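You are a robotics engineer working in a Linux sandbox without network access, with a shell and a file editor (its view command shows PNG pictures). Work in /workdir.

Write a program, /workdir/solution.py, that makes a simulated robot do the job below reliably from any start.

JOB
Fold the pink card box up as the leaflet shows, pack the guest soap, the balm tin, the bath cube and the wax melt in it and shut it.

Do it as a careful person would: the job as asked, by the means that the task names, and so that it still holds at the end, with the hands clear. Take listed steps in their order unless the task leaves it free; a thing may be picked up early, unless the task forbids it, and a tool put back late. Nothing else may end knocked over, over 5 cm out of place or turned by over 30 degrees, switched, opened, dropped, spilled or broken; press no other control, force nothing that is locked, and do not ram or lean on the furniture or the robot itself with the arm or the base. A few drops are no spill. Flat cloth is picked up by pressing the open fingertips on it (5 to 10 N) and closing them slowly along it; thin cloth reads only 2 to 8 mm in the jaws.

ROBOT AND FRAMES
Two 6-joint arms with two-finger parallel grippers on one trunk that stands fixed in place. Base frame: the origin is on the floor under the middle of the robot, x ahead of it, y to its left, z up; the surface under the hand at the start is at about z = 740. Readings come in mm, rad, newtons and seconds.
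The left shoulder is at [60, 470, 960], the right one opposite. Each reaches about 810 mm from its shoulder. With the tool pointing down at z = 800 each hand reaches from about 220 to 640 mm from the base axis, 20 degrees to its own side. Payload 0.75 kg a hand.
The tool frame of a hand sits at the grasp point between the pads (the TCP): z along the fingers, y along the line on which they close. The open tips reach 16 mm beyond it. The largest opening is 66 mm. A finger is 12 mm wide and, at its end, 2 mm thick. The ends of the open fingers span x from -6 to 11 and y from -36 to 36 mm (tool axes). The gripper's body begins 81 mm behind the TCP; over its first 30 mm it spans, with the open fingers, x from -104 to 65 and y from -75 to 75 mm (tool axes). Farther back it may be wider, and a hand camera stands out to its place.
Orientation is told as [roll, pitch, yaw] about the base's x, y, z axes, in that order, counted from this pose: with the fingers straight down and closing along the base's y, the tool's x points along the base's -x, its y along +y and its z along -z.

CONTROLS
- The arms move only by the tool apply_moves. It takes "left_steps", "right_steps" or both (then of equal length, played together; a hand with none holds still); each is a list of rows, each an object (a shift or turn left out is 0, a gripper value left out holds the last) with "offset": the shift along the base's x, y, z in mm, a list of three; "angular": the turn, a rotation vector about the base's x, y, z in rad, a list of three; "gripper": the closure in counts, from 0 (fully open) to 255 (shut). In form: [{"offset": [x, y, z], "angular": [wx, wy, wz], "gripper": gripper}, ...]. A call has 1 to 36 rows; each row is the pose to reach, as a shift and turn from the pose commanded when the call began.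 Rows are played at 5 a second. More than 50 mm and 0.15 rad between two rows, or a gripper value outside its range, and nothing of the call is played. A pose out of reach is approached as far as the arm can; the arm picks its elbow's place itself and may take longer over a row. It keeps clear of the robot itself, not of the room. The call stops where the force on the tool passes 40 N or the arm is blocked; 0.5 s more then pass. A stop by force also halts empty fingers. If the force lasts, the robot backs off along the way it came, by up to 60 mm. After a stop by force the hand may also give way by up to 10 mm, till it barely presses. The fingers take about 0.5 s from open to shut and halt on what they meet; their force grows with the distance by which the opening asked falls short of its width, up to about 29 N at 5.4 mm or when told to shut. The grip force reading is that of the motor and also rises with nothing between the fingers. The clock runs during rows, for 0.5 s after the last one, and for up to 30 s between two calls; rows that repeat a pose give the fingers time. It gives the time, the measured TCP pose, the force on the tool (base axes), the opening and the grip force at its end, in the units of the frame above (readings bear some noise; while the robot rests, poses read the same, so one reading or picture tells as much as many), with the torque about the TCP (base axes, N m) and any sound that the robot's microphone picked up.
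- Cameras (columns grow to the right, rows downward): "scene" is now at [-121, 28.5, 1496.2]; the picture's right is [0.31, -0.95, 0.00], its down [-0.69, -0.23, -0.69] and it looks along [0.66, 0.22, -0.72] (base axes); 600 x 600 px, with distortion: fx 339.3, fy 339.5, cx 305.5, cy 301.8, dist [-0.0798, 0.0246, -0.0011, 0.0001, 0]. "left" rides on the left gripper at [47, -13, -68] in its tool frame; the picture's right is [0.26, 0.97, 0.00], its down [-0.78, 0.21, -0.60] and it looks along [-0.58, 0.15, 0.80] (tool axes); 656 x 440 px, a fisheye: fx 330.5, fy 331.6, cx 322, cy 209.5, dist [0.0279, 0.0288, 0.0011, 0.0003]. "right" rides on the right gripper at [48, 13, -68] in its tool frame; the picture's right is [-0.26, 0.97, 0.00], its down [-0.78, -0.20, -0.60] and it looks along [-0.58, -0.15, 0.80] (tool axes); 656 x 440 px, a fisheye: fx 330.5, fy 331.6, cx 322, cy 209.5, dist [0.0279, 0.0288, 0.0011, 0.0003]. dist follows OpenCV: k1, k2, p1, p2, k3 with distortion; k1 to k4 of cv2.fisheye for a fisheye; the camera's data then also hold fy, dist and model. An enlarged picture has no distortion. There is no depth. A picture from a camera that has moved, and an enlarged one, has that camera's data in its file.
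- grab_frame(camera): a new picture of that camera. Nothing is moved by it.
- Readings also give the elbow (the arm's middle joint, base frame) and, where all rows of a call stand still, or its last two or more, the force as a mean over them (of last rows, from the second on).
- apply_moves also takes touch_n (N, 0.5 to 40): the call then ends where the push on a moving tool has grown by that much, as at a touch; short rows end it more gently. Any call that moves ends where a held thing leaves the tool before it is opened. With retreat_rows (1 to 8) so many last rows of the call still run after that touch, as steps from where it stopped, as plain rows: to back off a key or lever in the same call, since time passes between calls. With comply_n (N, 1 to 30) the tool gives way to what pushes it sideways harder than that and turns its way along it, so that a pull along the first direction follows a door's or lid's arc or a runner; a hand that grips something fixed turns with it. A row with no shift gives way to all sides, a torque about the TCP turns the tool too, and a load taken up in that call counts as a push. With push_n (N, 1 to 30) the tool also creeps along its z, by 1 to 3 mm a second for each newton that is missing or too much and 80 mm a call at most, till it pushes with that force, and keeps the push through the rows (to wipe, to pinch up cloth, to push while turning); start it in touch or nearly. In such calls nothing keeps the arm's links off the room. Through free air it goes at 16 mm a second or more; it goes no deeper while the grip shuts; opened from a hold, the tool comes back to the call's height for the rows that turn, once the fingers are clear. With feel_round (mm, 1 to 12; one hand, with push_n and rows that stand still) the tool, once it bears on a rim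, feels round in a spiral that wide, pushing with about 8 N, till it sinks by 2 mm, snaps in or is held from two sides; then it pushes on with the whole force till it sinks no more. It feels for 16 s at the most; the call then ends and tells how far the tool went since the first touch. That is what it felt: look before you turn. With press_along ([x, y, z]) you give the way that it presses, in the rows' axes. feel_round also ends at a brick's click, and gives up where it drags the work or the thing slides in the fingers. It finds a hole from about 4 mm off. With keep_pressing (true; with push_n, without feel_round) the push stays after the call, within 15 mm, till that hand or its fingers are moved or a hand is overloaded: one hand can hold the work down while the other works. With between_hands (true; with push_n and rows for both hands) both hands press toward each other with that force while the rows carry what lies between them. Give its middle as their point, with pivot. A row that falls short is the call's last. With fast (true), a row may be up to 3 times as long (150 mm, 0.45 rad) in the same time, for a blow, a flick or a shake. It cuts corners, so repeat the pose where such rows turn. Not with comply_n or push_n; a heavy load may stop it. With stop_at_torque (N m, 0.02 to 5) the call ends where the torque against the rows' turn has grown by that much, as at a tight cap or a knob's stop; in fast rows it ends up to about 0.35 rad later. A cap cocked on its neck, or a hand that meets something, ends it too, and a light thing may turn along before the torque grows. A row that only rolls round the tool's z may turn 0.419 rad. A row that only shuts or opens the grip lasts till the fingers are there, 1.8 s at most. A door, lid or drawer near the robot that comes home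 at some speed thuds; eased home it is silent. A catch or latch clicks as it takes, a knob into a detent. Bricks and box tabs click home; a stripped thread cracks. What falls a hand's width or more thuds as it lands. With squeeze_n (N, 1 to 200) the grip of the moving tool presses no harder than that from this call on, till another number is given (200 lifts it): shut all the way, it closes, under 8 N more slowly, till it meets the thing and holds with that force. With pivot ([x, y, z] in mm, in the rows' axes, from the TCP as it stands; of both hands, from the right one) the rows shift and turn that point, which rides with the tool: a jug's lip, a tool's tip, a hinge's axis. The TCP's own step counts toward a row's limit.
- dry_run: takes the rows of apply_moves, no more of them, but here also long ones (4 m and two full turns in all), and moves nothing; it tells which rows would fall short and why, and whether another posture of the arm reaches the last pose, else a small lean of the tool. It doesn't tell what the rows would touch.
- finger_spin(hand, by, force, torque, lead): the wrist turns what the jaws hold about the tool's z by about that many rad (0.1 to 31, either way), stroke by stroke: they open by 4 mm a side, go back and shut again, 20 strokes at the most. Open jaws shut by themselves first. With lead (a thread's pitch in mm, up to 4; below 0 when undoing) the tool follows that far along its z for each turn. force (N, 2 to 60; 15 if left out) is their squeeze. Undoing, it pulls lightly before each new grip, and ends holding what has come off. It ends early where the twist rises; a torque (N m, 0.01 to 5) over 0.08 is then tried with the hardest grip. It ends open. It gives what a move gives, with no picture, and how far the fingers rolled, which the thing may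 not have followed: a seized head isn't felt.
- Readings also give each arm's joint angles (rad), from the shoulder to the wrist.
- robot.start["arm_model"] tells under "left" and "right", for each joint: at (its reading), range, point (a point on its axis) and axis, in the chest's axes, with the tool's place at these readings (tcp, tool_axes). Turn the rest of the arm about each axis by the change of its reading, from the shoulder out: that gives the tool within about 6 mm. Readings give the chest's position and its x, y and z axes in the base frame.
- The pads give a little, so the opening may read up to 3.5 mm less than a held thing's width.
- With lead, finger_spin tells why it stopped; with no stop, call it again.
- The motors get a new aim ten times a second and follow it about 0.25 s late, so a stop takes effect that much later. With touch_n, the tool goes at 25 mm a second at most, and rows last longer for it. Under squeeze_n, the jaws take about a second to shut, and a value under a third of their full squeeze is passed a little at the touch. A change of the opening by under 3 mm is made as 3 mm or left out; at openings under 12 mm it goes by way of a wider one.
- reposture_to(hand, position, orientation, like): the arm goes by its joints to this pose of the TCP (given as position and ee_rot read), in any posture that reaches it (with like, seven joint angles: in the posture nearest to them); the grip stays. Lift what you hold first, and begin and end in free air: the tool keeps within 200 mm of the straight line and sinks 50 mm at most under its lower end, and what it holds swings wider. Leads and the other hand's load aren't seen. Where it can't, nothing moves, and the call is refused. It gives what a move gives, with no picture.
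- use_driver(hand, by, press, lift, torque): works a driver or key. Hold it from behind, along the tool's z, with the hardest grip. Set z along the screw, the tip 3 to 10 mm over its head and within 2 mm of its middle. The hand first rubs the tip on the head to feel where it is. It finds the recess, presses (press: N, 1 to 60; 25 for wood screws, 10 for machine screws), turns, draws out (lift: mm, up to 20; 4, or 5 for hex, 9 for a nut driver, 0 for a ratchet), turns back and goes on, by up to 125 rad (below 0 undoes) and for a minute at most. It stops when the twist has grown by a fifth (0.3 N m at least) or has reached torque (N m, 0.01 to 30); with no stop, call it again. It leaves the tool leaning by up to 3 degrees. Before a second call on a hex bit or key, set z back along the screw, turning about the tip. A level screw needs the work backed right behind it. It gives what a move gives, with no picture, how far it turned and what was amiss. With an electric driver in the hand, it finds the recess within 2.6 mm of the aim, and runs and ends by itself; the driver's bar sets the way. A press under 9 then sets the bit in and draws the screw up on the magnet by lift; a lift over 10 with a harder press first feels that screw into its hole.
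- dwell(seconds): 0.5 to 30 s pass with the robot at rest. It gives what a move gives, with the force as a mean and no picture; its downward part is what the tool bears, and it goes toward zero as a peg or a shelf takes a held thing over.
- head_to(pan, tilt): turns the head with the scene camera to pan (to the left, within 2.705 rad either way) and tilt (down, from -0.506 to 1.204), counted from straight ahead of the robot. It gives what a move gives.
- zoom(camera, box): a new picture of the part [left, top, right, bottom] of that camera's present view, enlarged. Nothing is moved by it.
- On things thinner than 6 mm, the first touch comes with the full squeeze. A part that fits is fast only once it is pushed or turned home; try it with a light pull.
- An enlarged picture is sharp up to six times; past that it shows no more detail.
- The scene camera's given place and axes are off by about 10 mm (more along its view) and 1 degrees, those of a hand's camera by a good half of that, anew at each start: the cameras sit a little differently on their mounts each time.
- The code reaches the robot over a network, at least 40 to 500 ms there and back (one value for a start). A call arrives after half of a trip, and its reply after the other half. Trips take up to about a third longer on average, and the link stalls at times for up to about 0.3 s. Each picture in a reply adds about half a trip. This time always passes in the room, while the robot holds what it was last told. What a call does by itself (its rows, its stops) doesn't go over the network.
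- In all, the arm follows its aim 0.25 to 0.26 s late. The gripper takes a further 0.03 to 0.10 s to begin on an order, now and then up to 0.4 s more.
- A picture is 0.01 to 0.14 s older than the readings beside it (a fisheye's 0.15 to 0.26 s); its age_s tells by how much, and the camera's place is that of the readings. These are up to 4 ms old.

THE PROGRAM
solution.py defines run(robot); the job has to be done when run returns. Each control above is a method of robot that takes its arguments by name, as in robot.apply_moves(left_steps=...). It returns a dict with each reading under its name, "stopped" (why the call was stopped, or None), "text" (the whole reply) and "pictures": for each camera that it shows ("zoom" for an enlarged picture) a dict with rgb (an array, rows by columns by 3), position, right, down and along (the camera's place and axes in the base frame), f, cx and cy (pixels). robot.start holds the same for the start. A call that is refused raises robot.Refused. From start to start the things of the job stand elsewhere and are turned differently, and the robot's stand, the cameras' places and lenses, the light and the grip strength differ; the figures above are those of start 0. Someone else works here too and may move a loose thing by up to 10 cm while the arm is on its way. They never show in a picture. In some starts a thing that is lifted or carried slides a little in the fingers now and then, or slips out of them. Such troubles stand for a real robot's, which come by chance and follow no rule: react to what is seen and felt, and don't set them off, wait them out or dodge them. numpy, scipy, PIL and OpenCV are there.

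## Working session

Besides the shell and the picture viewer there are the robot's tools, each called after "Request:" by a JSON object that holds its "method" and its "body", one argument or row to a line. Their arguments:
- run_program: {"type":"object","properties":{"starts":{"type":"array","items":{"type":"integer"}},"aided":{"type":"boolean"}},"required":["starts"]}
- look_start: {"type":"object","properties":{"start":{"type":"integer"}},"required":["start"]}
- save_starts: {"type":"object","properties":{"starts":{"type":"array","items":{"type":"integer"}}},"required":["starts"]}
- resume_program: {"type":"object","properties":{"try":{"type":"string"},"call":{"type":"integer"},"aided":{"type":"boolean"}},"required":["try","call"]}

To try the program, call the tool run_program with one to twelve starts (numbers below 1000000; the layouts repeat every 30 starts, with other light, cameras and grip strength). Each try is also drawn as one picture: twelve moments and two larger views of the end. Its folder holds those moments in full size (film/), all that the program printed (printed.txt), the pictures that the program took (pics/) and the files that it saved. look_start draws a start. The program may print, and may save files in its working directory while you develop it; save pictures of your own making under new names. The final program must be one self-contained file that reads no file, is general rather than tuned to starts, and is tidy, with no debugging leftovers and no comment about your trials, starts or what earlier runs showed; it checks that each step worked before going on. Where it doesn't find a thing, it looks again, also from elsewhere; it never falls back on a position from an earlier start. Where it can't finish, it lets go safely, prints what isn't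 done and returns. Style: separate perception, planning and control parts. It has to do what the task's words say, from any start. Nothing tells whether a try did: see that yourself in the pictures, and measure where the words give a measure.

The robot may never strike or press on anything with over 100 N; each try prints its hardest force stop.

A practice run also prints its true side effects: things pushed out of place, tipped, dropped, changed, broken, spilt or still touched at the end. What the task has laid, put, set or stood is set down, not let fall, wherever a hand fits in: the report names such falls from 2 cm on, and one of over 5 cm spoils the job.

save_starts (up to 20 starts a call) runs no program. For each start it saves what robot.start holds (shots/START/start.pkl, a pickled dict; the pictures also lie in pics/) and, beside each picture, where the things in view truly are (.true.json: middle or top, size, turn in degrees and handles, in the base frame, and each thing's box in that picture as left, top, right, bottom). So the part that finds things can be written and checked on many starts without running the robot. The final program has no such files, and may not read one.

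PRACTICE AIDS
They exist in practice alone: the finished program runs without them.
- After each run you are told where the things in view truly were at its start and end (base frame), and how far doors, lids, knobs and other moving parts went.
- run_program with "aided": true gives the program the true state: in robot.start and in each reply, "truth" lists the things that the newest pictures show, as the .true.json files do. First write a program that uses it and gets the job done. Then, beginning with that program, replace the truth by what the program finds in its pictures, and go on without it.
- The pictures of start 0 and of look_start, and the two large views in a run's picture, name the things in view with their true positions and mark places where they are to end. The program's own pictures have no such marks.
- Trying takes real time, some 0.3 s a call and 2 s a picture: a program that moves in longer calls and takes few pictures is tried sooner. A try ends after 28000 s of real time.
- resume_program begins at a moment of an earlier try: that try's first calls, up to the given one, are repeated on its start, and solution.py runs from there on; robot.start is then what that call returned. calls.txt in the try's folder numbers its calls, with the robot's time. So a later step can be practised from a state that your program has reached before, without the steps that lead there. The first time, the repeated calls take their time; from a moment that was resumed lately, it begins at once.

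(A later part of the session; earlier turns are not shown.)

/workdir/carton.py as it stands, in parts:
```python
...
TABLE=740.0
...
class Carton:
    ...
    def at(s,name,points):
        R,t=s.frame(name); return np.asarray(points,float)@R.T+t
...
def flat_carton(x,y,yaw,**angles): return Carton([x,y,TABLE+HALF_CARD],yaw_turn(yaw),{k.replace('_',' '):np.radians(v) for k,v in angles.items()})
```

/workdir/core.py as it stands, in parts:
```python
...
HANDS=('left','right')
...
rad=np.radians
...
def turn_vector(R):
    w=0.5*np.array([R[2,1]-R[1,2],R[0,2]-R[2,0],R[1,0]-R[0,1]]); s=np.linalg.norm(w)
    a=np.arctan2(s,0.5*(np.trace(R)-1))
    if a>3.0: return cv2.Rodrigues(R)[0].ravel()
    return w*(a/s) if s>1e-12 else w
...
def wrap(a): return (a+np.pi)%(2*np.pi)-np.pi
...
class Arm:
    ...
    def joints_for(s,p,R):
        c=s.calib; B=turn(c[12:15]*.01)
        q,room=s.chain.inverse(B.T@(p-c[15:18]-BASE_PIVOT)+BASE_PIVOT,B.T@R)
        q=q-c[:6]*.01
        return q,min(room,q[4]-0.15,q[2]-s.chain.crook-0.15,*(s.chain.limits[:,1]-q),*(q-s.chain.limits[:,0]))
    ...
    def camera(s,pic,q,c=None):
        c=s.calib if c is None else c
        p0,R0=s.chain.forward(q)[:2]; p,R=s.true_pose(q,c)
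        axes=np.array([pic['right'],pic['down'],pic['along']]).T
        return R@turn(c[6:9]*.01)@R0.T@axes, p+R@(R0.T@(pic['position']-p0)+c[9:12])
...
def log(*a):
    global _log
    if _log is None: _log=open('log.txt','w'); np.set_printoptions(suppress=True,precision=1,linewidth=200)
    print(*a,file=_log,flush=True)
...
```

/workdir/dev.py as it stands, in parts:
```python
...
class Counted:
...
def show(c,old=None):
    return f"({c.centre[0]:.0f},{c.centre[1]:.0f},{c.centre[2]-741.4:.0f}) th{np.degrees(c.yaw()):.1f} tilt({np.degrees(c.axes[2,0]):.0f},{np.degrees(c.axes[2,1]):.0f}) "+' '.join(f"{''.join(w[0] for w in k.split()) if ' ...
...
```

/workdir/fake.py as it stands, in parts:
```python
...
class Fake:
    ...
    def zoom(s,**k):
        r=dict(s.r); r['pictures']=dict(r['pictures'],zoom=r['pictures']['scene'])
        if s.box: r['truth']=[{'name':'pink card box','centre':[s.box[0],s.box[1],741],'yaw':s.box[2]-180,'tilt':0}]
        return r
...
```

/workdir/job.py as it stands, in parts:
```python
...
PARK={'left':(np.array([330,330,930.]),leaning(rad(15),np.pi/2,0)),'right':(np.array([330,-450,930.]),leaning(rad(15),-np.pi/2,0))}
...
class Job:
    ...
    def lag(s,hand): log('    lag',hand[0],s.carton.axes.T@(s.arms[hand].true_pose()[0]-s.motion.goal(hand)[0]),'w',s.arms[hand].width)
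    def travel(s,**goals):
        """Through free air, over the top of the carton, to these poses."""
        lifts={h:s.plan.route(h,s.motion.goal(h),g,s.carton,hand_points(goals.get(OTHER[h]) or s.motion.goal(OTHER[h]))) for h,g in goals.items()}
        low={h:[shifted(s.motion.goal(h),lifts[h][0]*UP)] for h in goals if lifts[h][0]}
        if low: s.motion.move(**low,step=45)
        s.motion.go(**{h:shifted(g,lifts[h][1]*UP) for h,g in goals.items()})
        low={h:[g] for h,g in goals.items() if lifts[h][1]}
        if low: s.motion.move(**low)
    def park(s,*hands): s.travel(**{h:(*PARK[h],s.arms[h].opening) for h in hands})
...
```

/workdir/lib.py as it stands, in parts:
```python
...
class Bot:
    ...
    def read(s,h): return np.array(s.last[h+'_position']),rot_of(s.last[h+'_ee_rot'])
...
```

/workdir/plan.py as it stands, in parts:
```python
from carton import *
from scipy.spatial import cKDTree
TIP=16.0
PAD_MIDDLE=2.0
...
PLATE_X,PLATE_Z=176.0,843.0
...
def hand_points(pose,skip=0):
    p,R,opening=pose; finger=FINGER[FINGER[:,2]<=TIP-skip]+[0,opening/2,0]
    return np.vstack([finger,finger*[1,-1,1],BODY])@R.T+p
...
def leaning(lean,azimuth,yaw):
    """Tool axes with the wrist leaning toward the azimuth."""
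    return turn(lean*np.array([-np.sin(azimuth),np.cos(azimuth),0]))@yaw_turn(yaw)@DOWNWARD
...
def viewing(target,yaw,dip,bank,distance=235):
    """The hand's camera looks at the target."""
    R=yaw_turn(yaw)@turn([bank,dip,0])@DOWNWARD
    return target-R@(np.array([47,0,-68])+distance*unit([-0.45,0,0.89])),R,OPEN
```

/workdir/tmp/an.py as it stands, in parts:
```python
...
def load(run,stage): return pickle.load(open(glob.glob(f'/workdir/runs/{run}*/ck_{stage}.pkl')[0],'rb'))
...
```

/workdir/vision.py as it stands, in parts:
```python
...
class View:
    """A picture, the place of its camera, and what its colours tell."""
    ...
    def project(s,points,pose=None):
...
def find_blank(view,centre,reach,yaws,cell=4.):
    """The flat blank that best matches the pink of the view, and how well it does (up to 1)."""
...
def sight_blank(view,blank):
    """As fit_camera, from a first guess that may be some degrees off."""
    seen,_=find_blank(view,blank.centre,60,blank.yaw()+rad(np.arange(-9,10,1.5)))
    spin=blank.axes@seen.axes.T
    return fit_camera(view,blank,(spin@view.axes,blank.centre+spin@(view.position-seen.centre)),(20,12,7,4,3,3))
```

```bash
cd /workdir; python3 - <<'P'
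import re
s=open('plan.py').read()
s+='''def tour(arm,blank):
    """Poses from which the hand's camera sees the blank, in arm postures that differ as much as they can."""
    side=1 if arm.name=='left' else -1; poses,postures=[],[]
    for yaw,dip,bank,x,y in product(range(-180,180,30),(-10,10,30),(-30,0,30),(-60,40),(-60,60)):
        pose=viewing(blank.at('base',[x,75*side-60+y,0]),*rad([yaw,dip,bank]))
        q,room=arm.joints_for(*pose[:2]); low,high=np.percentile(hand_points(pose),[0,100],axis=0)
        if room>0.2 and low[0]>PLATE_X-20 and high[0]<580 and low[2]>TABLE+70: poses.append(pose); postures.append(q)
    postures=np.array(postures); chosen=[postures[:,5].argmax()]
    for _ in range(8): chosen.append(np.linalg.norm(postures[:,None]-postures[chosen],axis=2).min(1).argmax())
    return [poses[i] for i in sorted(chosen[:6],key=lambda i:postures[i,5])+chosen[6:]]
'''
s=s.replace('from scipy.spatial import cKDTree','from scipy.spatial import cKDTree\nfrom itertools import product')
open('plan.py','w').write(s)
P
cat > exs.py <<'P'
from job import *
from vision import *
import job
job.PARK['left']=(np.array([320,430,950.]),leaning(rad(10),np.pi/2,0))
def run(robot):
    s=Job(Counted(robot)); D={'start':robot.start,'tour':[]}
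    robot.head_to(pan=0.05,tilt=0.87); s.carton=flat_carton(420,-60,0); s.park(*HANDS)
    D['wide']=robot.grab_frame(camera='scene'); v=View(D['wide']['pictures']['scene'])
    s.carton,score=find_blank(v,(420,-60),240,rad(np.arange(-180,180,3))); log(show(s.carton),score)
    u,w=v.project(s.carton.at('base',[0,-68,0])); r=v.picture['f']*.37
    D['zoom']=robot.zoom(camera='scene',box=[int(u-r),int(w-r),int(u-r)+int(2*r),int(w-r)+int(2*r)])
    for h in HANDS:
        for pose in tour(s.arms[h],s.carton)[:7]:
            s.travel(**{h:pose}); r=robot.grab_frame(camera=h); D['tour'].append((h,s.arms[h].q,r['pictures'][h])); log(h,s.motion.reply['time_s'],s.motion.lag(h))
        s.park(h)
    u,w=v.project(np.array([470,270,750.])); r=v.picture['f']*.25
    D['tray']=robot.zoom(camera='scene',box=[int(u-r),int(w-r),int(u-r)+int(2*r),int(w-r)+int(2*r)])
    pickle.dump(D,open('data.pkl','wb'))
P
cat > solution.py <<'P'
import sys; sys.path.insert(0,'/workdir')
from exs import run
P
cat > tmp/f1.py <<'P'
import sys,os; sys.path.insert(0,'/workdir'); os.chdir('/workdir/tmp')
import fake,exs,time
fake.Fake.head_to=lambda s,**k:s.r
for n in range(30):
    t=time.time(); exs.run(fake.Fake(n)); print(n,round(time.time()-t,1),end='; ')
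os.system("grep -c '!!' log.txt; grep '!!' log.txt | head -20")
P
python3 tmp/f1.py
```

```text
0
0 1.0; 1 1.2; 2 1.1; 3 1.0; 4 1.6; 5 1.6; 6 1.6; 7 1.6; 8 1.6; 9 1.6; 10 1.7; 11 1.7; 12 1.6; 13 1.6; 14 1.6; 15 1.6; 16 1.6; 17 1.6; 18 1.7; 19 1.6; 20 1.6; 21 1.6; 22 1.6; 23 1.6; 24 1.6; 25 1.6; 26 1.5; 27 1.6; 28 1.6; 29 1.6; 
```

Request:
{"method": "run_program", "body": {
  "starts": [0,6,8,14,18,20],
  "aided": true
}}

```text
start 0: the program ran to its end; ended at 87 s after 36 calls; force stops 0; side effects: none; picture: runs/061_start0/film.png
truly, at the start (base frame, mm): pink card box middle [493.0, -20.0, 741.0], turned -171.0 degrees; guest soap middle [393.0, 302.0, 757.0], turned -89.0 degrees; pink card box inside top [493.0, -22.0, 743.0], turned -171.0 degrees; balm tin middle [460.0, 276.0, 755.0], turned -93.0 degrees; bath cube middle [528.0, 303.0, 758.0], turned -100.0 degrees; wax melt middle [594.0, 279.0, 755.0], turned -87.0 degrees; pink card box right side middle [372.0, -40.0, 741.0], turned to 0.0 degrees (shut 90.0, open 0.0); pink card box right front ear middle [355.0, 67.0, 741.0], turned to -0.0 degrees (shut 90.0, open 0.0); pink card box right back ear middle [390.0, -145.0, 741.0], turned to 0.0 degrees (shut 90.0, open 0.0); pink card box front wall middle [476.0, 86.0, 741.0], turned to -0.0 degrees (shut 90.0, open 0.0); pink card box back wall middle [510.0, -126.0, 741.0], turned to -0.0 degrees (shut 90.0, open 0.0); pink card box wall top middle [471.0, 114.0, 741.0], turned to -0.0 degrees (shut 90.0, open 0.0); treat tray middle [492.0, 281.0, 745.0], turned -93.0 degrees; pink card box inner wall middle [467.0, 142.0, 741.0], turned to -0.0 degrees (shut 90.0, open 0.0); pink card box right lid wing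 middle [417.0, -248.0, 741.0], turned to 0.0 degrees (shut 90.0, open 0.0); pink card box lid middle [527.0, -227.0, 741.0], turned to 0.0 degrees (shut 90.0, open 0.0)
truly, at the end (base frame, mm): pink card box middle [493.0, -20.0, 741.0], turned -171.0 degrees; guest soap middle [393.0, 302.0, 757.0], turned -89.0 degrees; pink card box inside top [493.0, -22.0, 743.0], turned -171.0 degrees; balm tin middle [460.0, 276.0, 755.0], turned -93.0 degrees; bath cube middle [528.0, 303.0, 758.0], turned -100.0 degrees; wax melt middle [594.0, 279.0, 755.0], turned -87.0 degrees; pink card box right lid wing middle [417.0, -248.0, 741.0], turned to 0.0 degrees (shut 90.0, open 0.0); treat tray middle [492.0, 281.0, 745.0], turned -93.0 degrees; pink card box lid flap middle [542.0, -323.0, 741.0], turned to 0.0 degrees (shut 90.0, open 0.0); pink card box lid middle [527.0, -227.0, 741.0], turned to 0.0 degrees (shut 90.0, open 0.0); pink card box right back ear middle [390.0, -145.0, 741.0], turned to 0.0 degrees (shut 90.0, open 0.0); pink card box inner wall middle [467.0, 142.0, 741.0], turned to -0.0 degrees (shut 90.0, open 0.0); purple t-shirt middle [675.0, 494.0, 780.0], its own corners (two of the hem, then the upper outer ends) [[671.0, 414.0, 746.0], [652.0, 489.0, 745.0], [773.0, 510.0, 745.0], [602.0, 433.0, 747.0]], the middle of its top edge [727.0, 584.0, 745.0], 17% lying open; blue jeans middle [681.0, -565.0, 780.0], its own corners (two of the hem, then the upper outer ends) [[550.0, -588.0, 785.0], [656.0, -664.0, 769.0], [760.0, -664.0, 746.0], [707.0, -566.0, 750.0]], the middle of its top edge [765.0, -579.0, 745.0], 22% lying open; orders basket middle [685.0, -565.0, 782.0], turned 0.0 degrees; pink card box wall top middle [471.0, 114.0,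 741.0], turned to -0.0 degrees (shut 90.0, open 0.0)
truly, parts that move: pink card box right side turns from 90 (shut) to 0 (open) degrees: 0 at the start, 0 to 0 on the way, 0 at the end; pink card box right front ear turns from 90 (shut) to 0 (open) degrees: -0 at the start, -0 to -0 on the way, -0 at the end; pink card box right back ear turns from 90 (shut) to 0 (open) degrees: 0 at the start, 0 to 0 on the way, 0 at the end; pink card box front wall turns from 90 (shut) to 0 (open) degrees: -0 at the start, -0 to -0 on the way, -0 at the end; pink card box back wall turns from 90 (shut) to 0 (open) degrees: -0 at the start, -0 to -0 on the way, -0 at the end; pink card box wall top turns from 90 (shut) to 0 (open) degrees: -0 at the start, -0 to -0 on the way, -0 at the end; pink card box inner wall turns from 90 (shut) to 0 (open) degrees: -0 at the start, -0 to -0 on the way, -0 at the end; pink card box right lid wing turns from 90 (shut) to 0 (open) degrees: 0 at the start, 0 to 0 on the way, 0 at the end

start 6: the program ran to its end; ended at 103 s after 38 calls; force stops 0; side effects: none; picture: runs/061_start6/film.png
truly, at the start (base frame, mm): pink card box middle [420.0, -54.0, 741.0], turned 152.0 degrees; guest soap middle [350.0, 292.0, 757.0], turned -86.0 degrees; pink card box inside top [419.0, -55.0, 743.0], turned 152.0 degrees; balm tin middle [419.0, 271.0, 755.0], turned -90.0 degrees; bath cube middle [484.0, 301.0, 758.0], turned -97.0 degrees; wax melt middle [552.0, 282.0, 755.0], turned -84.0 degrees; pink card box right side middle [313.0, 5.0, 741.0], turned to 0.0 degrees (shut 90.0, open 0.0); pink card box right back ear middle [262.0, -89.0, 741.0], turned to 0.0 degrees (shut 90.0, open 0.0); pink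 card box right front ear middle [364.0, 99.0, 741.0], turned to -0.0 degrees (shut 90.0, open 0.0); pink card box back wall middle [369.0, -148.0, 741.0], turned to -0.0 degrees (shut 90.0, open 0.0); pink card box front wall middle [471.0, 41.0, 741.0], turned to -0.0 degrees (shut 90.0, open 0.0); pink card box wall top middle [485.0, 66.0, 741.0], turned to -0.0 degrees (shut 90.0, open 0.0); pink card box inner wall middle [498.0, 91.0, 741.0], turned to -0.0 degrees (shut 90.0, open 0.0); pink card box left side middle [528.0, -112.0, 741.0], turned to 0.0 degrees (shut 90.0, open 0.0); pink card box right lid wing middle [221.0, -187.0, 741.0], turned to 0.0 degrees (shut 90.0, open 0.0); pink card box lid middle [321.0, -238.0, 741.0], turned to -0.0 degrees (shut 90.0, open 0.0)
truly, at the end (base frame, mm): pink card box middle [420.0, -54.0, 741.0], turned 152.0 degrees; guest soap middle [350.0, 292.0, 757.0], turned -86.0 degrees; pink card box inside top [419.0, -55.0, 743.0], turned 152.0 degrees; balm tin middle [419.0, 271.0, 755.0], turned -90.0 degrees; bath cube middle [484.0, 301.0, 758.0], turned -97.0 degrees; wax melt middle [552.0, 282.0, 755.0], turned -84.0 degrees; pink card box lid flap middle [274.0, -323.0, 741.0], turned to 0.0 degrees (shut 90.0, open 0.0); pink card box left lid wing middle [417.0, -294.0, 741.0], turned to 0.0 degrees (shut 90.0, open 0.0); pink card box lid middle [321.0, -238.0, 741.0], turned to -0.0 degrees (shut 90.0, open 0.0); treat tray middle [451.0, 277.0, 745.0], turned -90.0 degrees; pink card box right lid wing middle [221.0, -187.0, 741.0], turned to 0.0 degrees (shut 90.0, open 0.0); pink card box left back ear middle [477.0, -206.0, 741.0], turned to 0.0 degrees (shut 90.0, open 0.0); pink card box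 back wall middle [369.0, -148.0, 741.0], turned to -0.0 degrees (shut 90.0, open 0.0); purple t-shirt middle [625.0, 494.0, 780.0], its own corners (two of the hem, then the upper outer ends) [[621.0, 414.0, 746.0], [602.0, 489.0, 745.0], [723.0, 510.0, 745.0], [552.0, 433.0, 747.0]], the middle of its top edge [677.0, 584.0, 745.0], 17% lying open; blue jeans middle [631.0, -565.0, 780.0], its own corners (two of the hem, then the upper outer ends) [[500.0, -588.0, 785.0], [606.0, -664.0, 769.0], [710.0, -664.0, 746.0], [657.0, -566.0, 750.0]], the middle of its top edge [715.0, -579.0, 745.0], 22% lying open; orders basket middle [635.0, -565.0, 782.0], turned 0.0 degrees
truly, parts that move: pink card box right side turns from 90 (shut) to 0 (open) degrees: 0 at the start, 0 to 0 on the way, 0 at the end; pink card box right back ear turns from 90 (shut) to 0 (open) degrees: 0 at the start, 0 to 0 on the way, 0 at the end; pink card box right front ear turns from 90 (shut) to 0 (open) degrees: -0 at the start, -0 to -0 on the way, -0 at the end; pink card box back wall turns from 90 (shut) to 0 (open) degrees: -0 at the start, -0 to -0 on the way, -0 at the end; pink card box front wall turns from 90 (shut) to 0 (open) degrees: -0 at the start, -0 to -0 on the way, -0 at the end; pink card box wall top turns from 90 (shut) to 0 (open) degrees: -0 at the start, -0 to -0 on the way, -0 at the end; pink card box inner wall turns from 90 (shut) to 0 (open) degrees: -0 at the start, -0 to -0 on the way, -0 at the end; pink card box left side turns from 90 (shut) to 0 (open) degrees: 0 at the start, 0 to 0 on the way, 0 at the end

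start 8: the program ran to its end; ended at 107 s after 37 calls; force stops 0; side effects: none; picture: runs/061_start8/film.png
truly, at the start (base frame, mm): pink card box middle [289.0, -251.0, 741.0], turned 125.0 degrees; guest soap middle [459.0, -39.0, 757.0], turned -30.0 degrees; pink card box inside top [288.0, -252.0, 743.0], turned 125.0 degrees; balm tin middle [515.0, 5.0, 755.0], turned -34.0 degrees; bath cube middle [527.0, 77.0, 758.0], turned -41.0 degrees; wax melt middle [581.0, 122.0, 755.0], turned -28.0 degrees; pink card box right front ear middle [307.0, -90.0, 741.0], turned to -0.0 degrees (shut 90.0, open 0.0); treat tray middle [528.0, 35.0, 745.0], turned -34.0 degrees; pink card box left side middle [359.0, -351.0, 741.0], turned to 0.0 degrees (shut 90.0, open 0.0); pink card box front wall middle [377.0, -190.0, 741.0], turned to -0.0 degrees (shut 90.0, open 0.0); pink card box left front ear middle [447.0, -289.0, 741.0], turned to -0.0 degrees (shut 90.0, open 0.0); pink card box wall top middle [401.0, -173.0, 741.0], turned to -0.0 degrees (shut 90.0, open 0.0); pink card box inner wall middle [424.0, -157.0, 741.0], turned to -0.0 degrees (shut 90.0, open 0.0); pink card box back wall middle [201.0, -313.0, 741.0], turned to -0.0 degrees (shut 90.0, open 0.0); pink card box left back ear middle [272.0, -412.0, 741.0], turned to 0.0 degrees (shut 90.0, open 0.0); pink card box right side middle [219.0, -151.0, 741.0], turned to -0.0 degrees (shut 90.0, open 0.0)
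truly, at the end (base frame, mm): pink card box middle [289.0, -251.0, 741.0], turned 125.0 degrees; guest soap middle [459.0, -39.0, 757.0], turned -30.0 degrees; pink card box inside top [288.0, -252.0, 743.0], turned 125.0 degrees; balm tin middle [515.0, 5.0, 755.0], turned -34.0 degrees; bath cube middle [527.0, 77.0, 758.0], turned -41.0 degrees; wax melt middle [581.0, 122.0, 755.0], turned -28.0 degrees; pink card box left back ear middle [272.0, -412.0, 741.0], turned to 0.0 degrees (shut 90.0, open 0.0); pink card box left side middle [359.0, -351.0, 741.0], turned to 0.0 degrees (shut 90.0, open 0.0); pink card box left lid wing middle [179.0, -465.0, 741.0], turned to 0.0 degrees (shut 90.0, open 0.0); box leaflet middle [578.0, -449.0, 873.0], turned -129.0 degrees; pink card box back wall middle [201.0, -313.0, 741.0], turned to -0.0 degrees (shut 90.0, open 0.0); pink card box left front ear middle [447.0, -289.0, 741.0], turned to -0.0 degrees (shut 90.0, open 0.0); pink card box lid middle [118.0, -371.0, 741.0], turned to 0.0 degrees (shut 90.0, open 0.0); pink card box front wall middle [377.0, -190.0, 741.0], turned to -0.0 degrees (shut 90.0, open 0.0); pink card box wall top middle [401.0, -173.0, 741.0], turned to -0.0 degrees (shut 90.0, open 0.0); pink card box inner wall middle [424.0, -157.0, 741.0], turned to -0.0 degrees (shut 90.0, open 0.0)
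truly, parts that move: pink card box right front ear turns from 90 (shut) to 0 (open) degrees: -0 at the start, -0 to -0 on the way, -0 at the end; pink card box left side turns from 90 (shut) to 0 (open) degrees: 0 at the start, 0 to 0 on the way, 0 at the end; pink card box front wall turns from 90 (shut) to 0 (open) degrees: -0 at the start, -0 to -0 on the way, -0 at the end; pink card box left front ear turns from 90 (shut) to 0 (open) degrees: -0 at the start, -0 to -0 on the way, -0 at the end; pink card box wall top turns from 90 (shut) to 0 (open) degrees: -0 at the start, -0 to -0 on the way, -0 at the end; pink card box inner wall turns from 90 (shut) to 0 (open) degrees: -0 at the start, -0 to -0 on the way, -0 at the end; pink card box back wall turns from 90 (shut) to 0 (open) degrees: -0 at the start, -0 to -0 on the way, -0 at the end; pink card box left back ear turns from 90 (shut) to 0 (open) degrees: 0 at the start, 0 to 0 on the way, 0 at the end

start 14: the program ran to its end; ended at 111 s after 38 calls; force stops 0; side effects: none; picture: runs/061_start14/film.png
truly, at the start (base frame, mm): pink card box middle [395.0, -88.0, 741.0], turned -161.0 degrees; guest soap middle [331.0, 253.0, 757.0], turned -91.0 degrees; pink card box inside top [396.0, -89.0, 743.0], turned -161.0 degrees; balm tin middle [397.0, 226.0, 755.0], turned -95.0 degrees; bath cube middle [465.0, 250.0, 758.0], turned -102.0 degrees; wax melt middle [531.0, 225.0, 755.0], turned -89.0 degrees; pink card box front wall middle [360.0, 14.0, 741.0], turned to -0.0 degrees (shut 90.0, open 0.0); pink card box wall top middle [351.0, 41.0, 741.0], turned to -0.0 degrees (shut 90.0, open 0.0); pink card box inner wall middle [342.0, 68.0, 741.0], turned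 to -0.0 degrees (shut 90.0, open 0.0); pink card box right front ear middle [245.0, -26.0, 741.0], turned to -0.0 degrees (shut 90.0, open 0.0); pink card box right side middle [280.0, -127.0, 741.0], turned to 0.0 degrees (shut 90.0, open 0.0); treat tray middle [429.0, 229.0, 745.0], turned -95.0 degrees; pink card box left front ear middle [476.0, 54.0, 741.0], turned to -0.0 degrees (shut 90.0, open 0.0); pink card box left side middle [511.0, -48.0, 741.0], turned to 0.0 degrees (shut 90.0, open 0.0); pink card box back wall middle [430.0, -189.0, 741.0], turned to -0.0 degrees (shut 90.0, open 0.0); pink card box right back ear middle [315.0, -228.0, 741.0], turned to 0.0 degrees (shut 90.0, open 0.0)
truly, at the end (base frame, mm): pink card box middle [395.0, -88.0, 741.0], turned -161.0 degrees; guest soap middle [331.0, 253.0, 757.0], turned -91.0 degrees; pink card box inside top [396.0, -89.0, 743.0], turned -161.0 degrees; balm tin middle [397.0, 226.0, 755.0], turned -95.0 degrees; bath cube middle [465.0, 250.0, 758.0], turned -102.0 degrees; wax melt middle [531.0, 225.0, 755.0], turned -89.0 degrees; pink card box right lid wing middle [359.0, -325.0, 741.0], turned to 0.0 degrees (shut 90.0, open 0.0); pink card box lid flap middle [495.0, -378.0, 741.0], turned to 0.0 degrees (shut 90.0, open 0.0); pink card box lid middle [463.0, -286.0, 741.0], turned to 0.0 degrees (shut 90.0, open 0.0); pink card box right back ear middle [315.0, -228.0, 741.0], turned to 0.0 degrees (shut 90.0, open 0.0); treat tray middle [429.0, 229.0, 745.0], turned -95.0 degrees; pink card box back wall middle [430.0, -189.0, 741.0], turned to -0.0 degrees (shut 90.0, open 0.0); purple t-shirt middle [625.0, 444.0, 780.0], its own corners (two of the hem, then the upper outer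 ends) [[621.0, 364.0, 746.0], [602.0, 439.0, 745.0], [723.0, 460.0, 745.0], [552.0, 383.0, 747.0]], the middle of its top edge [677.0, 534.0, 745.0], 17% lying open; pink card box left lid wing middle [570.0, -252.0, 741.0], turned to 0.0 degrees (shut 90.0, open 0.0); returns basket middle [635.0, 435.0, 782.0], turned 0.0 degrees; blue jeans middle [631.0, -615.0, 780.0], its own corners (two of the hem, then the upper outer ends) [[500.0, -638.0, 785.0], [606.0, -714.0, 769.0], [710.0, -714.0, 746.0], [657.0, -616.0, 750.0]], the middle of its top edge [715.0, -629.0, 745.0], 22% lying open
truly, parts that move: pink card box front wall turns from 90 (shut) to 0 (open) degrees: -0 at the start, -0 to -0 on the way, -0 at the end; pink card box wall top turns from 90 (shut) to 0 (open) degrees: -0 at the start, -0 to -0 on the way, -0 at the end; pink card box inner wall turns from 90 (shut) to 0 (open) degrees: -0 at the start, -0 to -0 on the way, -0 at the end; pink card box right front ear turns from 90 (shut) to 0 (open) degrees: -0 at the start, -0 to -0 on the way, -0 at the end; pink card box right side turns from 90 (shut) to 0 (open) degrees: 0 at the start, 0 to 0 on the way, 0 at the end; pink card box left front ear turns from 90 (shut) to 0 (open) degrees: -0 at the start, -0 to -0 on the way, -0 at the end; pink card box left side turns from 90 (shut) to 0 (open) degrees: 0 at the start, 0 to 0 on the way, 0 at the end; pink card box back wall turns from 90 (shut) to 0 (open) degrees: -0 at the start, -0 to -0 on the way, -0 at the end

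start 18: the program ran to its end; ended at 89 s after 37 calls; force stops 0; side effects: none; picture: runs/061_start18/film.png
truly, at the start (base frame, mm): pink card box middle [485.0, -6.0, 741.0], turned 169.0 degrees; guest soap middle [389.0, 300.0, 757.0], turned -95.0 degrees; pink card box inside top [484.0, -8.0, 743.0], turned 169.0 degrees; balm tin middle [453.0, 268.0, 755.0], turned -99.0 degrees; bath cube middle [523.0, 287.0, 758.0], turned -106.0 degrees; wax melt middle [587.0, 257.0, 755.0], turned -93.0 degrees; treat tray middle [485.0, 269.0, 745.0], turned -99.0 degrees; pink card box right back ear middle [345.0, -88.0, 741.0], turned to 0.0 degrees (shut 90.0, open 0.0); pink card box right side middle [365.0, 17.0, 741.0], turned to 0.0 degrees (shut 90.0, open 0.0); purple t-shirt middle [675.0, 494.0, 780.0], its own corners (two of the hem, then the upper outer ends) [[671.0, 414.0, 746.0], [652.0, 489.0, 745.0], [773.0, 510.0, 745.0], [602.0, 433.0, 747.0]], the middle of its top edge [727.0, 584.0, 745.0], 17% lying open; returns basket middle [685.0, 485.0, 782.0], turned 0.0 degrees; pink card box right lid wing middle [335.0, -194.0, 741.0], turned to 0.0 degrees (shut 90.0, open 0.0); pink card box inner wall middle [516.0, 156.0, 741.0], turned to -0.0 degrees (shut 90.0, open 0.0); pink card box right front ear middle [385.0, 123.0, 741.0], turned to -0.0 degrees (shut 90.0, open 0.0); pink card box back wall middle [465.0, -111.0, 741.0], turned to -0.0 degrees (shut 90.0, open 0.0); pink card box wall top middle [510.0, 128.0, 741.0], turned to -0.0 degrees (shut 90.0, open 0.0)
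truly, at the end (base frame, mm): pink card box middle [485.0, -6.0, 741.0], turned 169.0 degrees; guest soap middle [389.0, 300.0, 757.0], turned -95.0 degrees; pink card box inside top [484.0, -8.0, 743.0], turned 169.0 degrees; balm tin middle [453.0, 268.0, 755.0], turned -99.0 degrees; bath cube middle [523.0, 287.0, 758.0], turned -106.0 degrees; wax melt middle [587.0, 257.0, 755.0], turned -93.0 degrees; pink card box lid flap middle [427.0, -307.0, 741.0], turned to 0.0 degrees (shut 90.0, open 0.0); treat tray middle [485.0, 269.0, 745.0], turned -99.0 degrees; pink card box right lid wing middle [335.0, -194.0, 741.0], turned to 0.0 degrees (shut 90.0, open 0.0); pink card box lid middle [445.0, -212.0, 741.0], turned to 0.0 degrees (shut 90.0, open 0.0); pink card box left lid wing middle [554.0, -236.0, 741.0], turned to 0.0 degrees (shut 90.0, open 0.0); pink card box right front ear middle [385.0, 123.0, 741.0], turned to -0.0 degrees (shut 90.0, open 0.0); pink card box inner wall middle [516.0, 156.0, 741.0], turned to -0.0 degrees (shut 90.0, open 0.0); purple t-shirt middle [675.0, 494.0, 780.0], its own corners (two of the hem, then the upper outer ends) [[671.0, 414.0, 746.0], [652.0, 489.0, 745.0], [773.0, 510.0, 745.0], [602.0, 433.0, 747.0]], the middle of its top edge [727.0, 584.0, 745.0], 17% lying open; blue jeans middle [681.0, -565.0, 780.0], its own corners (two of the hem, then the upper outer ends) [[550.0, -588.0, 785.0], [656.0, -664.0, 769.0], [760.0, -664.0, 746.0], [707.0, -566.0, 750.0]], the middle of its top edge [765.0, -579.0, 745.0], 22% lying open; orders basket middle [685.0, -565.0, 782.0], turned 0.0 degrees
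truly, parts that move: pink card box right back ear turns from 90 (shut) to 0 (open) degrees: 0 at the start, 0 to 0 on the way, 0 at the end; pink card box right side turns from 90 (shut) to 0 (open) degrees: 0 at the start, 0 to 0 on the way, 0 at the end; pink card box right lid wing turns from 90 (shut) to 0 (open) degrees: 0 at the start, 0 to 0 on the way, 0 at the end; pink card box inner wall turns from 90 (shut) to 0 (open) degrees: -0 at the start, -0 to -0 on the way, -0 at the end; pink card box right front ear turns from 90 (shut) to 0 (open) degrees: -0 at the start, -0 to -0 on the way, -0 at the end; pink card box back wall turns from 90 (shut) to 0 (open) degrees: -0 at the start, -0 to -0 on the way, -0 at the end; pink card box wall top turns from 90 (shut) to 0 (open) degrees: -0 at the start, -0 to -0 on the way, -0 at the end; pink card box lid flap turns from 90 (shut) to 0 (open) degrees: 0 at the start, 0 to 0 on the way, 0 at the end

start 20: the program ran to its end; ended at 114 s after 38 calls; force stops 0; side effects: none; picture: runs/061_start20/film.png
truly, at the start (base frame, mm): pink card box middle [463.0, -26.0, 741.0], turned 168.0 degrees; guest soap middle [379.0, 274.0, 757.0], turned -87.0 degrees; pink card box inside top [462.0, -28.0, 743.0], turned 168.0 degrees; balm tin middle [446.0, 251.0, 755.0], turned -91.0 degrees; bath cube middle [513.0, 280.0, 758.0], turned -98.0 degrees; wax melt middle [580.0, 259.0, 755.0], turned -85.0 degrees; treat tray middle [478.0, 257.0, 745.0], turned -91.0 degrees; pink card box right side middle [343.0, -1.0, 741.0], turned to 0.0 degrees (shut 90.0, open 0.0); pink card box right back ear middle [321.0, -105.0, 741.0], turned to 0.0 degrees (shut 90.0, open 0.0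); pink card box right front ear middle [366.0, 105.0, 741.0], turned to -0.0 degrees (shut 90.0, open 0.0); pink card box right lid wing middle [309.0, -210.0, 741.0], turned to 0.0 degrees (shut 90.0, open 0.0); pink card box back wall middle [440.0, -131.0, 741.0], turned to -0.0 degrees (shut 90.0, open 0.0); pink card box inner wall middle [498.0, 134.0, 741.0], turned to -0.0 degrees (shut 90.0, open 0.0); pink card box wall top middle [492.0, 107.0, 741.0], turned to -0.0 degrees (shut 90.0, open 0.0); pink card box front wall middle [485.0, 78.0, 741.0], turned to -0.0 degrees (shut 90.0, open 0.0); pink card box lid middle [418.0, -231.0, 741.0], turned to -0.0 degrees (shut 90.0, open 0.0)
truly, at the end (base frame, mm): pink card box middle [463.0, -26.0, 741.0], turned 168.0 degrees; guest soap middle [379.0, 274.0, 757.0], turned -87.0 degrees; pink card box inside top [462.0, -28.0, 743.0], turned 168.0 degrees; balm tin middle [446.0, 251.0, 755.0], turned -91.0 degrees; bath cube middle [513.0, 280.0, 758.0], turned -98.0 degrees; wax melt middle [580.0, 259.0, 755.0], turned -85.0 degrees; pink card box lid flap middle [398.0, -326.0, 741.0], turned to 0.0 degrees (shut 90.0, open 0.0); pink card box lid middle [418.0, -231.0, 741.0], turned to -0.0 degrees (shut 90.0, open 0.0); pink card box right lid wing middle [309.0, -210.0, 741.0], turned to 0.0 degrees (shut 90.0, open 0.0); treat tray middle [478.0, 257.0, 745.0], turned -91.0 degrees; pink card box left lid wing middle [527.0, -258.0, 741.0], turned to 0.0 degrees (shut 90.0, open 0.0); pink card box back wall middle [440.0, -131.0, 741.0], turned to -0.0 degrees (shut 90.0, open 0.0); pink card box right front ear middle [366.0, 105.0, 741.0], turned to -0.0 degrees (shut 90.0, open 0.0);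 pink card box right back ear middle [321.0, -105.0, 741.0], turned to 0.0 degrees (shut 90.0, open 0.0); purple t-shirt middle [675.0, 494.0, 780.0], its own corners (two of the hem, then the upper outer ends) [[671.0, 414.0, 746.0], [652.0, 489.0, 745.0], [773.0, 510.0, 745.0], [602.0, 433.0, 747.0]], the middle of its top edge [727.0, 584.0, 745.0], 17% lying open; pink card box inner wall middle [498.0, 134.0, 741.0], turned to -0.0 degrees (shut 90.0, open 0.0)
truly, parts that move: pink card box right side turns from 90 (shut) to 0 (open) degrees: 0 at the start, 0 to 0 on the way, 0 at the end; pink card box right back ear turns from 90 (shut) to 0 (open) degrees: 0 at the start, 0 to 0 on the way, 0 at the end; pink card box right front ear turns from 90 (shut) to 0 (open) degrees: -0 at the start, -0 to -0 on the way, -0 at the end; pink card box right lid wing turns from 90 (shut) to 0 (open) degrees: 0 at the start, 0 to 0 on the way, 0 at the end; pink card box back wall turns from 90 (shut) to 0 (open) degrees: -0 at the start, -0 to -0 on the way, -0 at the end; pink card box inner wall turns from 90 (shut) to 0 (open) degrees: -0 at the start, -0 to -0 on the way, -0 at the end; pink card box wall top turns from 90 (shut) to 0 (open) degrees: -0 at the start, -0 to -0 on the way, -0 at the end; pink card box front wall turns from 90 (shut) to 0 (open) degrees: -0 at the start, -0 to -0 on the way, -0 at the end
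```

```bash
cd /workdir; ls -d runs/06*; ls -l --time-style=full-iso runs/061*/data.pkl; cat runs/061_start0/log.txt
```

```text
runs/060_start0
runs/061_start0
runs/061_start14
runs/061_start18
runs/061_start20
runs/061_start6
runs/061_start8
-rw-r--r-- 1 agent agent 18201561 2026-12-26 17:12:06.838404280 +0000 runs/061_start0/data.pkl
-rw-r--r-- 1 agent agent 18201586 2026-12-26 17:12:53.658402178 +0000 runs/061_start14/data.pkl
-rw-r--r-- 1 agent agent 18201884 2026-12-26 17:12:10.838404101 +0000 runs/061_start18/data.pkl
-rw-r--r-- 1 agent agent 18201406 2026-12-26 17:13:30.150400539 +0000 runs/061_start20/data.pkl
-rw-r--r-- 1 agent agent 18201618 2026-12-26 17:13:29.802400554 +0000 runs/061_start6/data.pkl
-rw-r--r-- 1 agent agent 18200499 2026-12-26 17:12:54.422402143 +0000 runs/061_start8/data.pkl
(512,-24,0) th9.0 tilt(0,0)  0.8932287
left 17.4 2.010710414269742
left 21.3 3.3723549008872613
left 25.0 1.0970089505077036
left 30.8 2.4698685242623815
left 35.1 2.2753052489014816
left 38.6 3.8719261191373446
left 42.3 2.3984236244493036
right 53.3 3.855403225838409
right 57.5 3.8818790341328695
right 61.5 2.2971759719922336
right 66.1 2.149231820808307
right 72.8 2.4995390087141884
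right 77.7 0.5125930639750885
right 82.0 1.9715782150713912
```

```bash
cd /workdir
cat >> vision.py <<'P'
SPREAD=np.array([1,1,1,2.5,2.5,3,1,1,1,4,4,4,.4,.4,.4,3,3,3])
def calibrate(arms,sightings,blank):
    """Sets each arm's errors so that its camera stands where the sightings put it, and tells where the blank lies then."""
    def unpack(x): return dict(zip(HANDS,x[3:].reshape(2,-1))),flat_carton(*blank.centre[:2]+x[:2],blank.yaw()+x[2]/100)
    def misses(x):
        errors,placed=unpack(x); spin=placed.axes@blank.axes.T; parts=[errors[hand]/SPREAD for hand in HANDS]
        for hand,q,picture,(axes,position),weights in sightings:
            R,p=arms[hand].camera(picture,q,errors[hand])
            parts.append(weights@np.r_[100*turn_vector(spin.T@R@axes.T),spin.T@(p-placed.centre)+blank.centre-position])
        return np.concatenate(parts)
    fit=least_squares(misses,np.zeros(3+2*len(SPREAD)),loss='soft_l1'); errors,placed=unpack(fit.x)
    for hand in HANDS: arms[hand].calib=errors[hand]
    return placed,np.abs(fit.fun[2*len(SPREAD):]).reshape(-1,6)
P
cat > tmp/v3.py <<'P'
import sys; sys.path.insert(0,'/workdir')
import pickle,json,time,glob
from vision import *
from PIL import Image
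np.set_printoptions(suppress=True,precision=1,linewidth=200)
ims=[]
for n in (0,6,8,14,18,20):
    D=pickle.load(open(f'/workdir/runs/061_start{n}/data.pkl','rb')); arms={h:Arm(h,D['start']) for h in HANDS}
    T={t['name']:t for t in D['zoom']['truth']}; b=T['pink card box']
    v=View(D['wide']['pictures']['scene']); c,sc=find_blank(v,(420,-60),240,rad(np.arange(-180,180,3))); S=[]; out=[]; t0=time.time()
    for h,q,pic in D['tour']:
        pose,W,good,tot=sight_blank(View(pic),c); out.append(f'{good}/{tot}')
        if good>.7*tot and good>40: S.append((h,q,pic,pose,W))
    t1=time.time(); placed,res=calibrate(arms,S,c)
    z=View(D['zoom']['pictures']['zoom']); pose,W,good,tot=sight_blank(z,placed)
    print(n,' '.join(out),'t %.1f %.1f'%(t1-t0,time.time()-t1)); print('   blank err',placed.centre[:2]-b['centre'][:2],round(np.degrees(wrap(placed.yaw()-rad(b['yaw']+180))),1),'res',res.max(1),'scene',good,tot,np.degrees(turn_vector(pose[0]@z.axes.T)),pose[1]-z.position)
    for h in HANDS: print('   ',h,arms[h].calib)
    ims.append(np.hstack([cv2.resize(D['tour'][i][2]['rgb'],(328,220)) for i in (0,3,7,10)]+[cv2.resize(D['zoom']['pictures']['zoom']['rgb'],(220,220))]))
Image.fromarray(np.vstack(ims)).save('/workdir/tmp/a.png')
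print(pickle.load(open('/workdir/tmp/cal_0.pkl','rb')))
P
python3 tmp/v3.py
```

```text
0 218/234 310/317 290/309 265/285 191/209 157/167 236/255 294/317 291/298 215/243 183/193 171/181 156/162 203/204 t 2.6 7.9
   blank err [ 0.6 -2.5] 0.2 res [1.1 0.8 0.6 0.8 0.8 1.2 1.1 0.8 1.4 1.9 1.5 0.9 2.3 1.2] scene 439 452 [0.3 0.2 0.3] [ -1.4  -5.4 -16.9]
    left [ 1.2  0.   0.1 -2.4 -1.4  8.7  0.9 -1.1 -0.5  2.   7.9 -0.4  0.1  0.3  0.  -0.4 -1.7  0.9]
    right [ 0.3 -0.3  0.3 -2.9  1.  -0.7 -0.1  0.1 -0.1 -2.8  1.8 -3.8 -0.1  0.6 -0.   0.4  1.7 -1.4]
6 150/163 253/273 186/191 314/322 241/248 316/331 302/318 169/207 205/219 226/232 252/279 184/196 135/141 192/200 t 2.7 5.2
   blank err [-4.2  0.4] -0.3 res [1.4 1.  1.  0.6 0.7 1.1 1.4 1.9 0.7 1.5 0.6 0.7 1.4 1.4] scene 369 375 [ 0.4 -1.   0.1] [-9.3  7.5 -3.7]
    left [-0.1 -0.2 -0.3 -0.2  4.1  2.9  0.2 -0.5 -0.3  1.2  5.   0.4  0.2  0.3 -0.   0.8 -0.5 -1.8]
    right [ 1.1  0.4 -0.6 -2.3  1.2  2.2  0.  -0.4  0.1 -7.   2.6 -2.9 -0.  -0.1  0.  -0.8  0.5 -0.3]
8 127/136 230/240 178/194 135/149 144/157 132/146 173/189 89/89 150/168 84/90 161/170 126/144 47/58 120/122 t 2.7 5.1
   blank err [0.3 0.3] 0.1 res [ 0.6  0.9  0.9  0.1  0.9  0.9  1.5  1.1  2.6  1.   2.4  1.3 55.8  1.9] scene 260 279 [ 0.3 -0.7 -0.7] [-6.1 12.1  3.6]
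    left [ 0.1 -0.2 -0.6 -0.2  1.5  9.9 -0.5 -0.2 -0.2 -1.  -7.  -3.2 -0.3  0.5 -0.1  0.6 -0.  -1.3]
    right [ 1.   0.6 -0.6 -0.9 -0.5 12.1  1.3  0.1  0.3  7.9  4.6 -8.7 -0.  -0.   0.1 -0.6  0.  -0.4]
14 295/310 270/298 354/375 214/226 206/222 110/117 183/193 249/251 196/210 250/259 170/177 261/280 228/243 202/227 t 2.6 4.2
   blank err [1.  2.3] 0.4 res [0.4 0.7 1.2 0.4 1.1 0.9 1.  0.9 1.4 0.6 1.4 1.  1.  1.7] scene 407 411 [-0.1 -0.1 -0. ] [-2.2  1.7 -1.4]
    left [ 0.2  0.5  0.  -2.7  1.5 -0.4 -0.   0.1  0.1  2.8 -2.2 -3.8  0.4 -0.5 -0.   0.6 -1.3  1.2]
    right [ 1.2  0.6 -0.3 -1.8 -1.7  2.2 -0.3  0.9  0.3  2.4 -2.3  1.  -0.  -0.6  0.  -0.6  1.3  0.8]
18 324/351 243/248 286/301 276/291 168/182 176/191 204/209 232/243 241/252 271/289 180/193 305/336 181/184 168/179 t 2.6 7.4
   blank err [4.7 5.4] 1.0 res [1.8 0.8 1.  0.6 1.2 1.9 1.1 1.6 1.9 0.4 1.2 0.8 2.5 1.2] scene 443 455 [-0.2  0.9  1.5] [-2.9 -6.9 -2.3]
    left [-2.9 -0.2  0.   5.2  1.2  2.4 -0.4  0.3 -0.3 -2.1  5.7  2.8 -0.3  0.3 -0.   0.6  2.1  1.4]
    right [-0.3  0.3 -1.1  5.1 -4.1 -0.8 -0.2 -0.1 -0.1  0.2 -0.1  4.  -0.   0.2  0.  -0.6 -2.1 -0.3]
20 150/164 233/249 342/369 162/175 221/228 210/228 327/349 134/141 278/284 161/170 209/229 188/203 158/163 143/148 t 2.6 7.6
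   blank err [-1.2 -2.4] -0.3 res [1.4 0.9 0.4 1.8 2.  1.8 0.7 0.7 0.9 1.1 0.7 0.8 0.4 0.8] scene 407 420 [-1.4 -1.3 -0.2] [ 3.3 -4.6 -9.3]
    left [-1.4 -1.  -0.8  4.8  2.6  9.  -1.1 -0.9 -0.3 -3.8  1.   9.7 -0.3  1.1  0.   1.   0.5 -4. ]
    right [  0.2  -0.1  -0.6  -0.8   1.6   0.7  -1.1   0.2   0.1   2.3  -0.  -10.1  -0.    0.5  -0.   -1.   -0.5  -2. ]
{'left': array([ 1.2,  0.2,  0. , -2.3, -1.5,  8.6,  0.8, -1. , -0.5,  2. ,  7.8, -0.6, -0.1,  0. , -0.1, -0.6,  1.1,  1.3]), 'right': array([ 0.3, -0.4,  0.4, -2.8,  1.1, -0.5, -0. ,  0.1, -0.1, -2.6,  2. , -3.8, -0.1,  0.3, -0.1,  0.1,  4.3, -1.7])}
```

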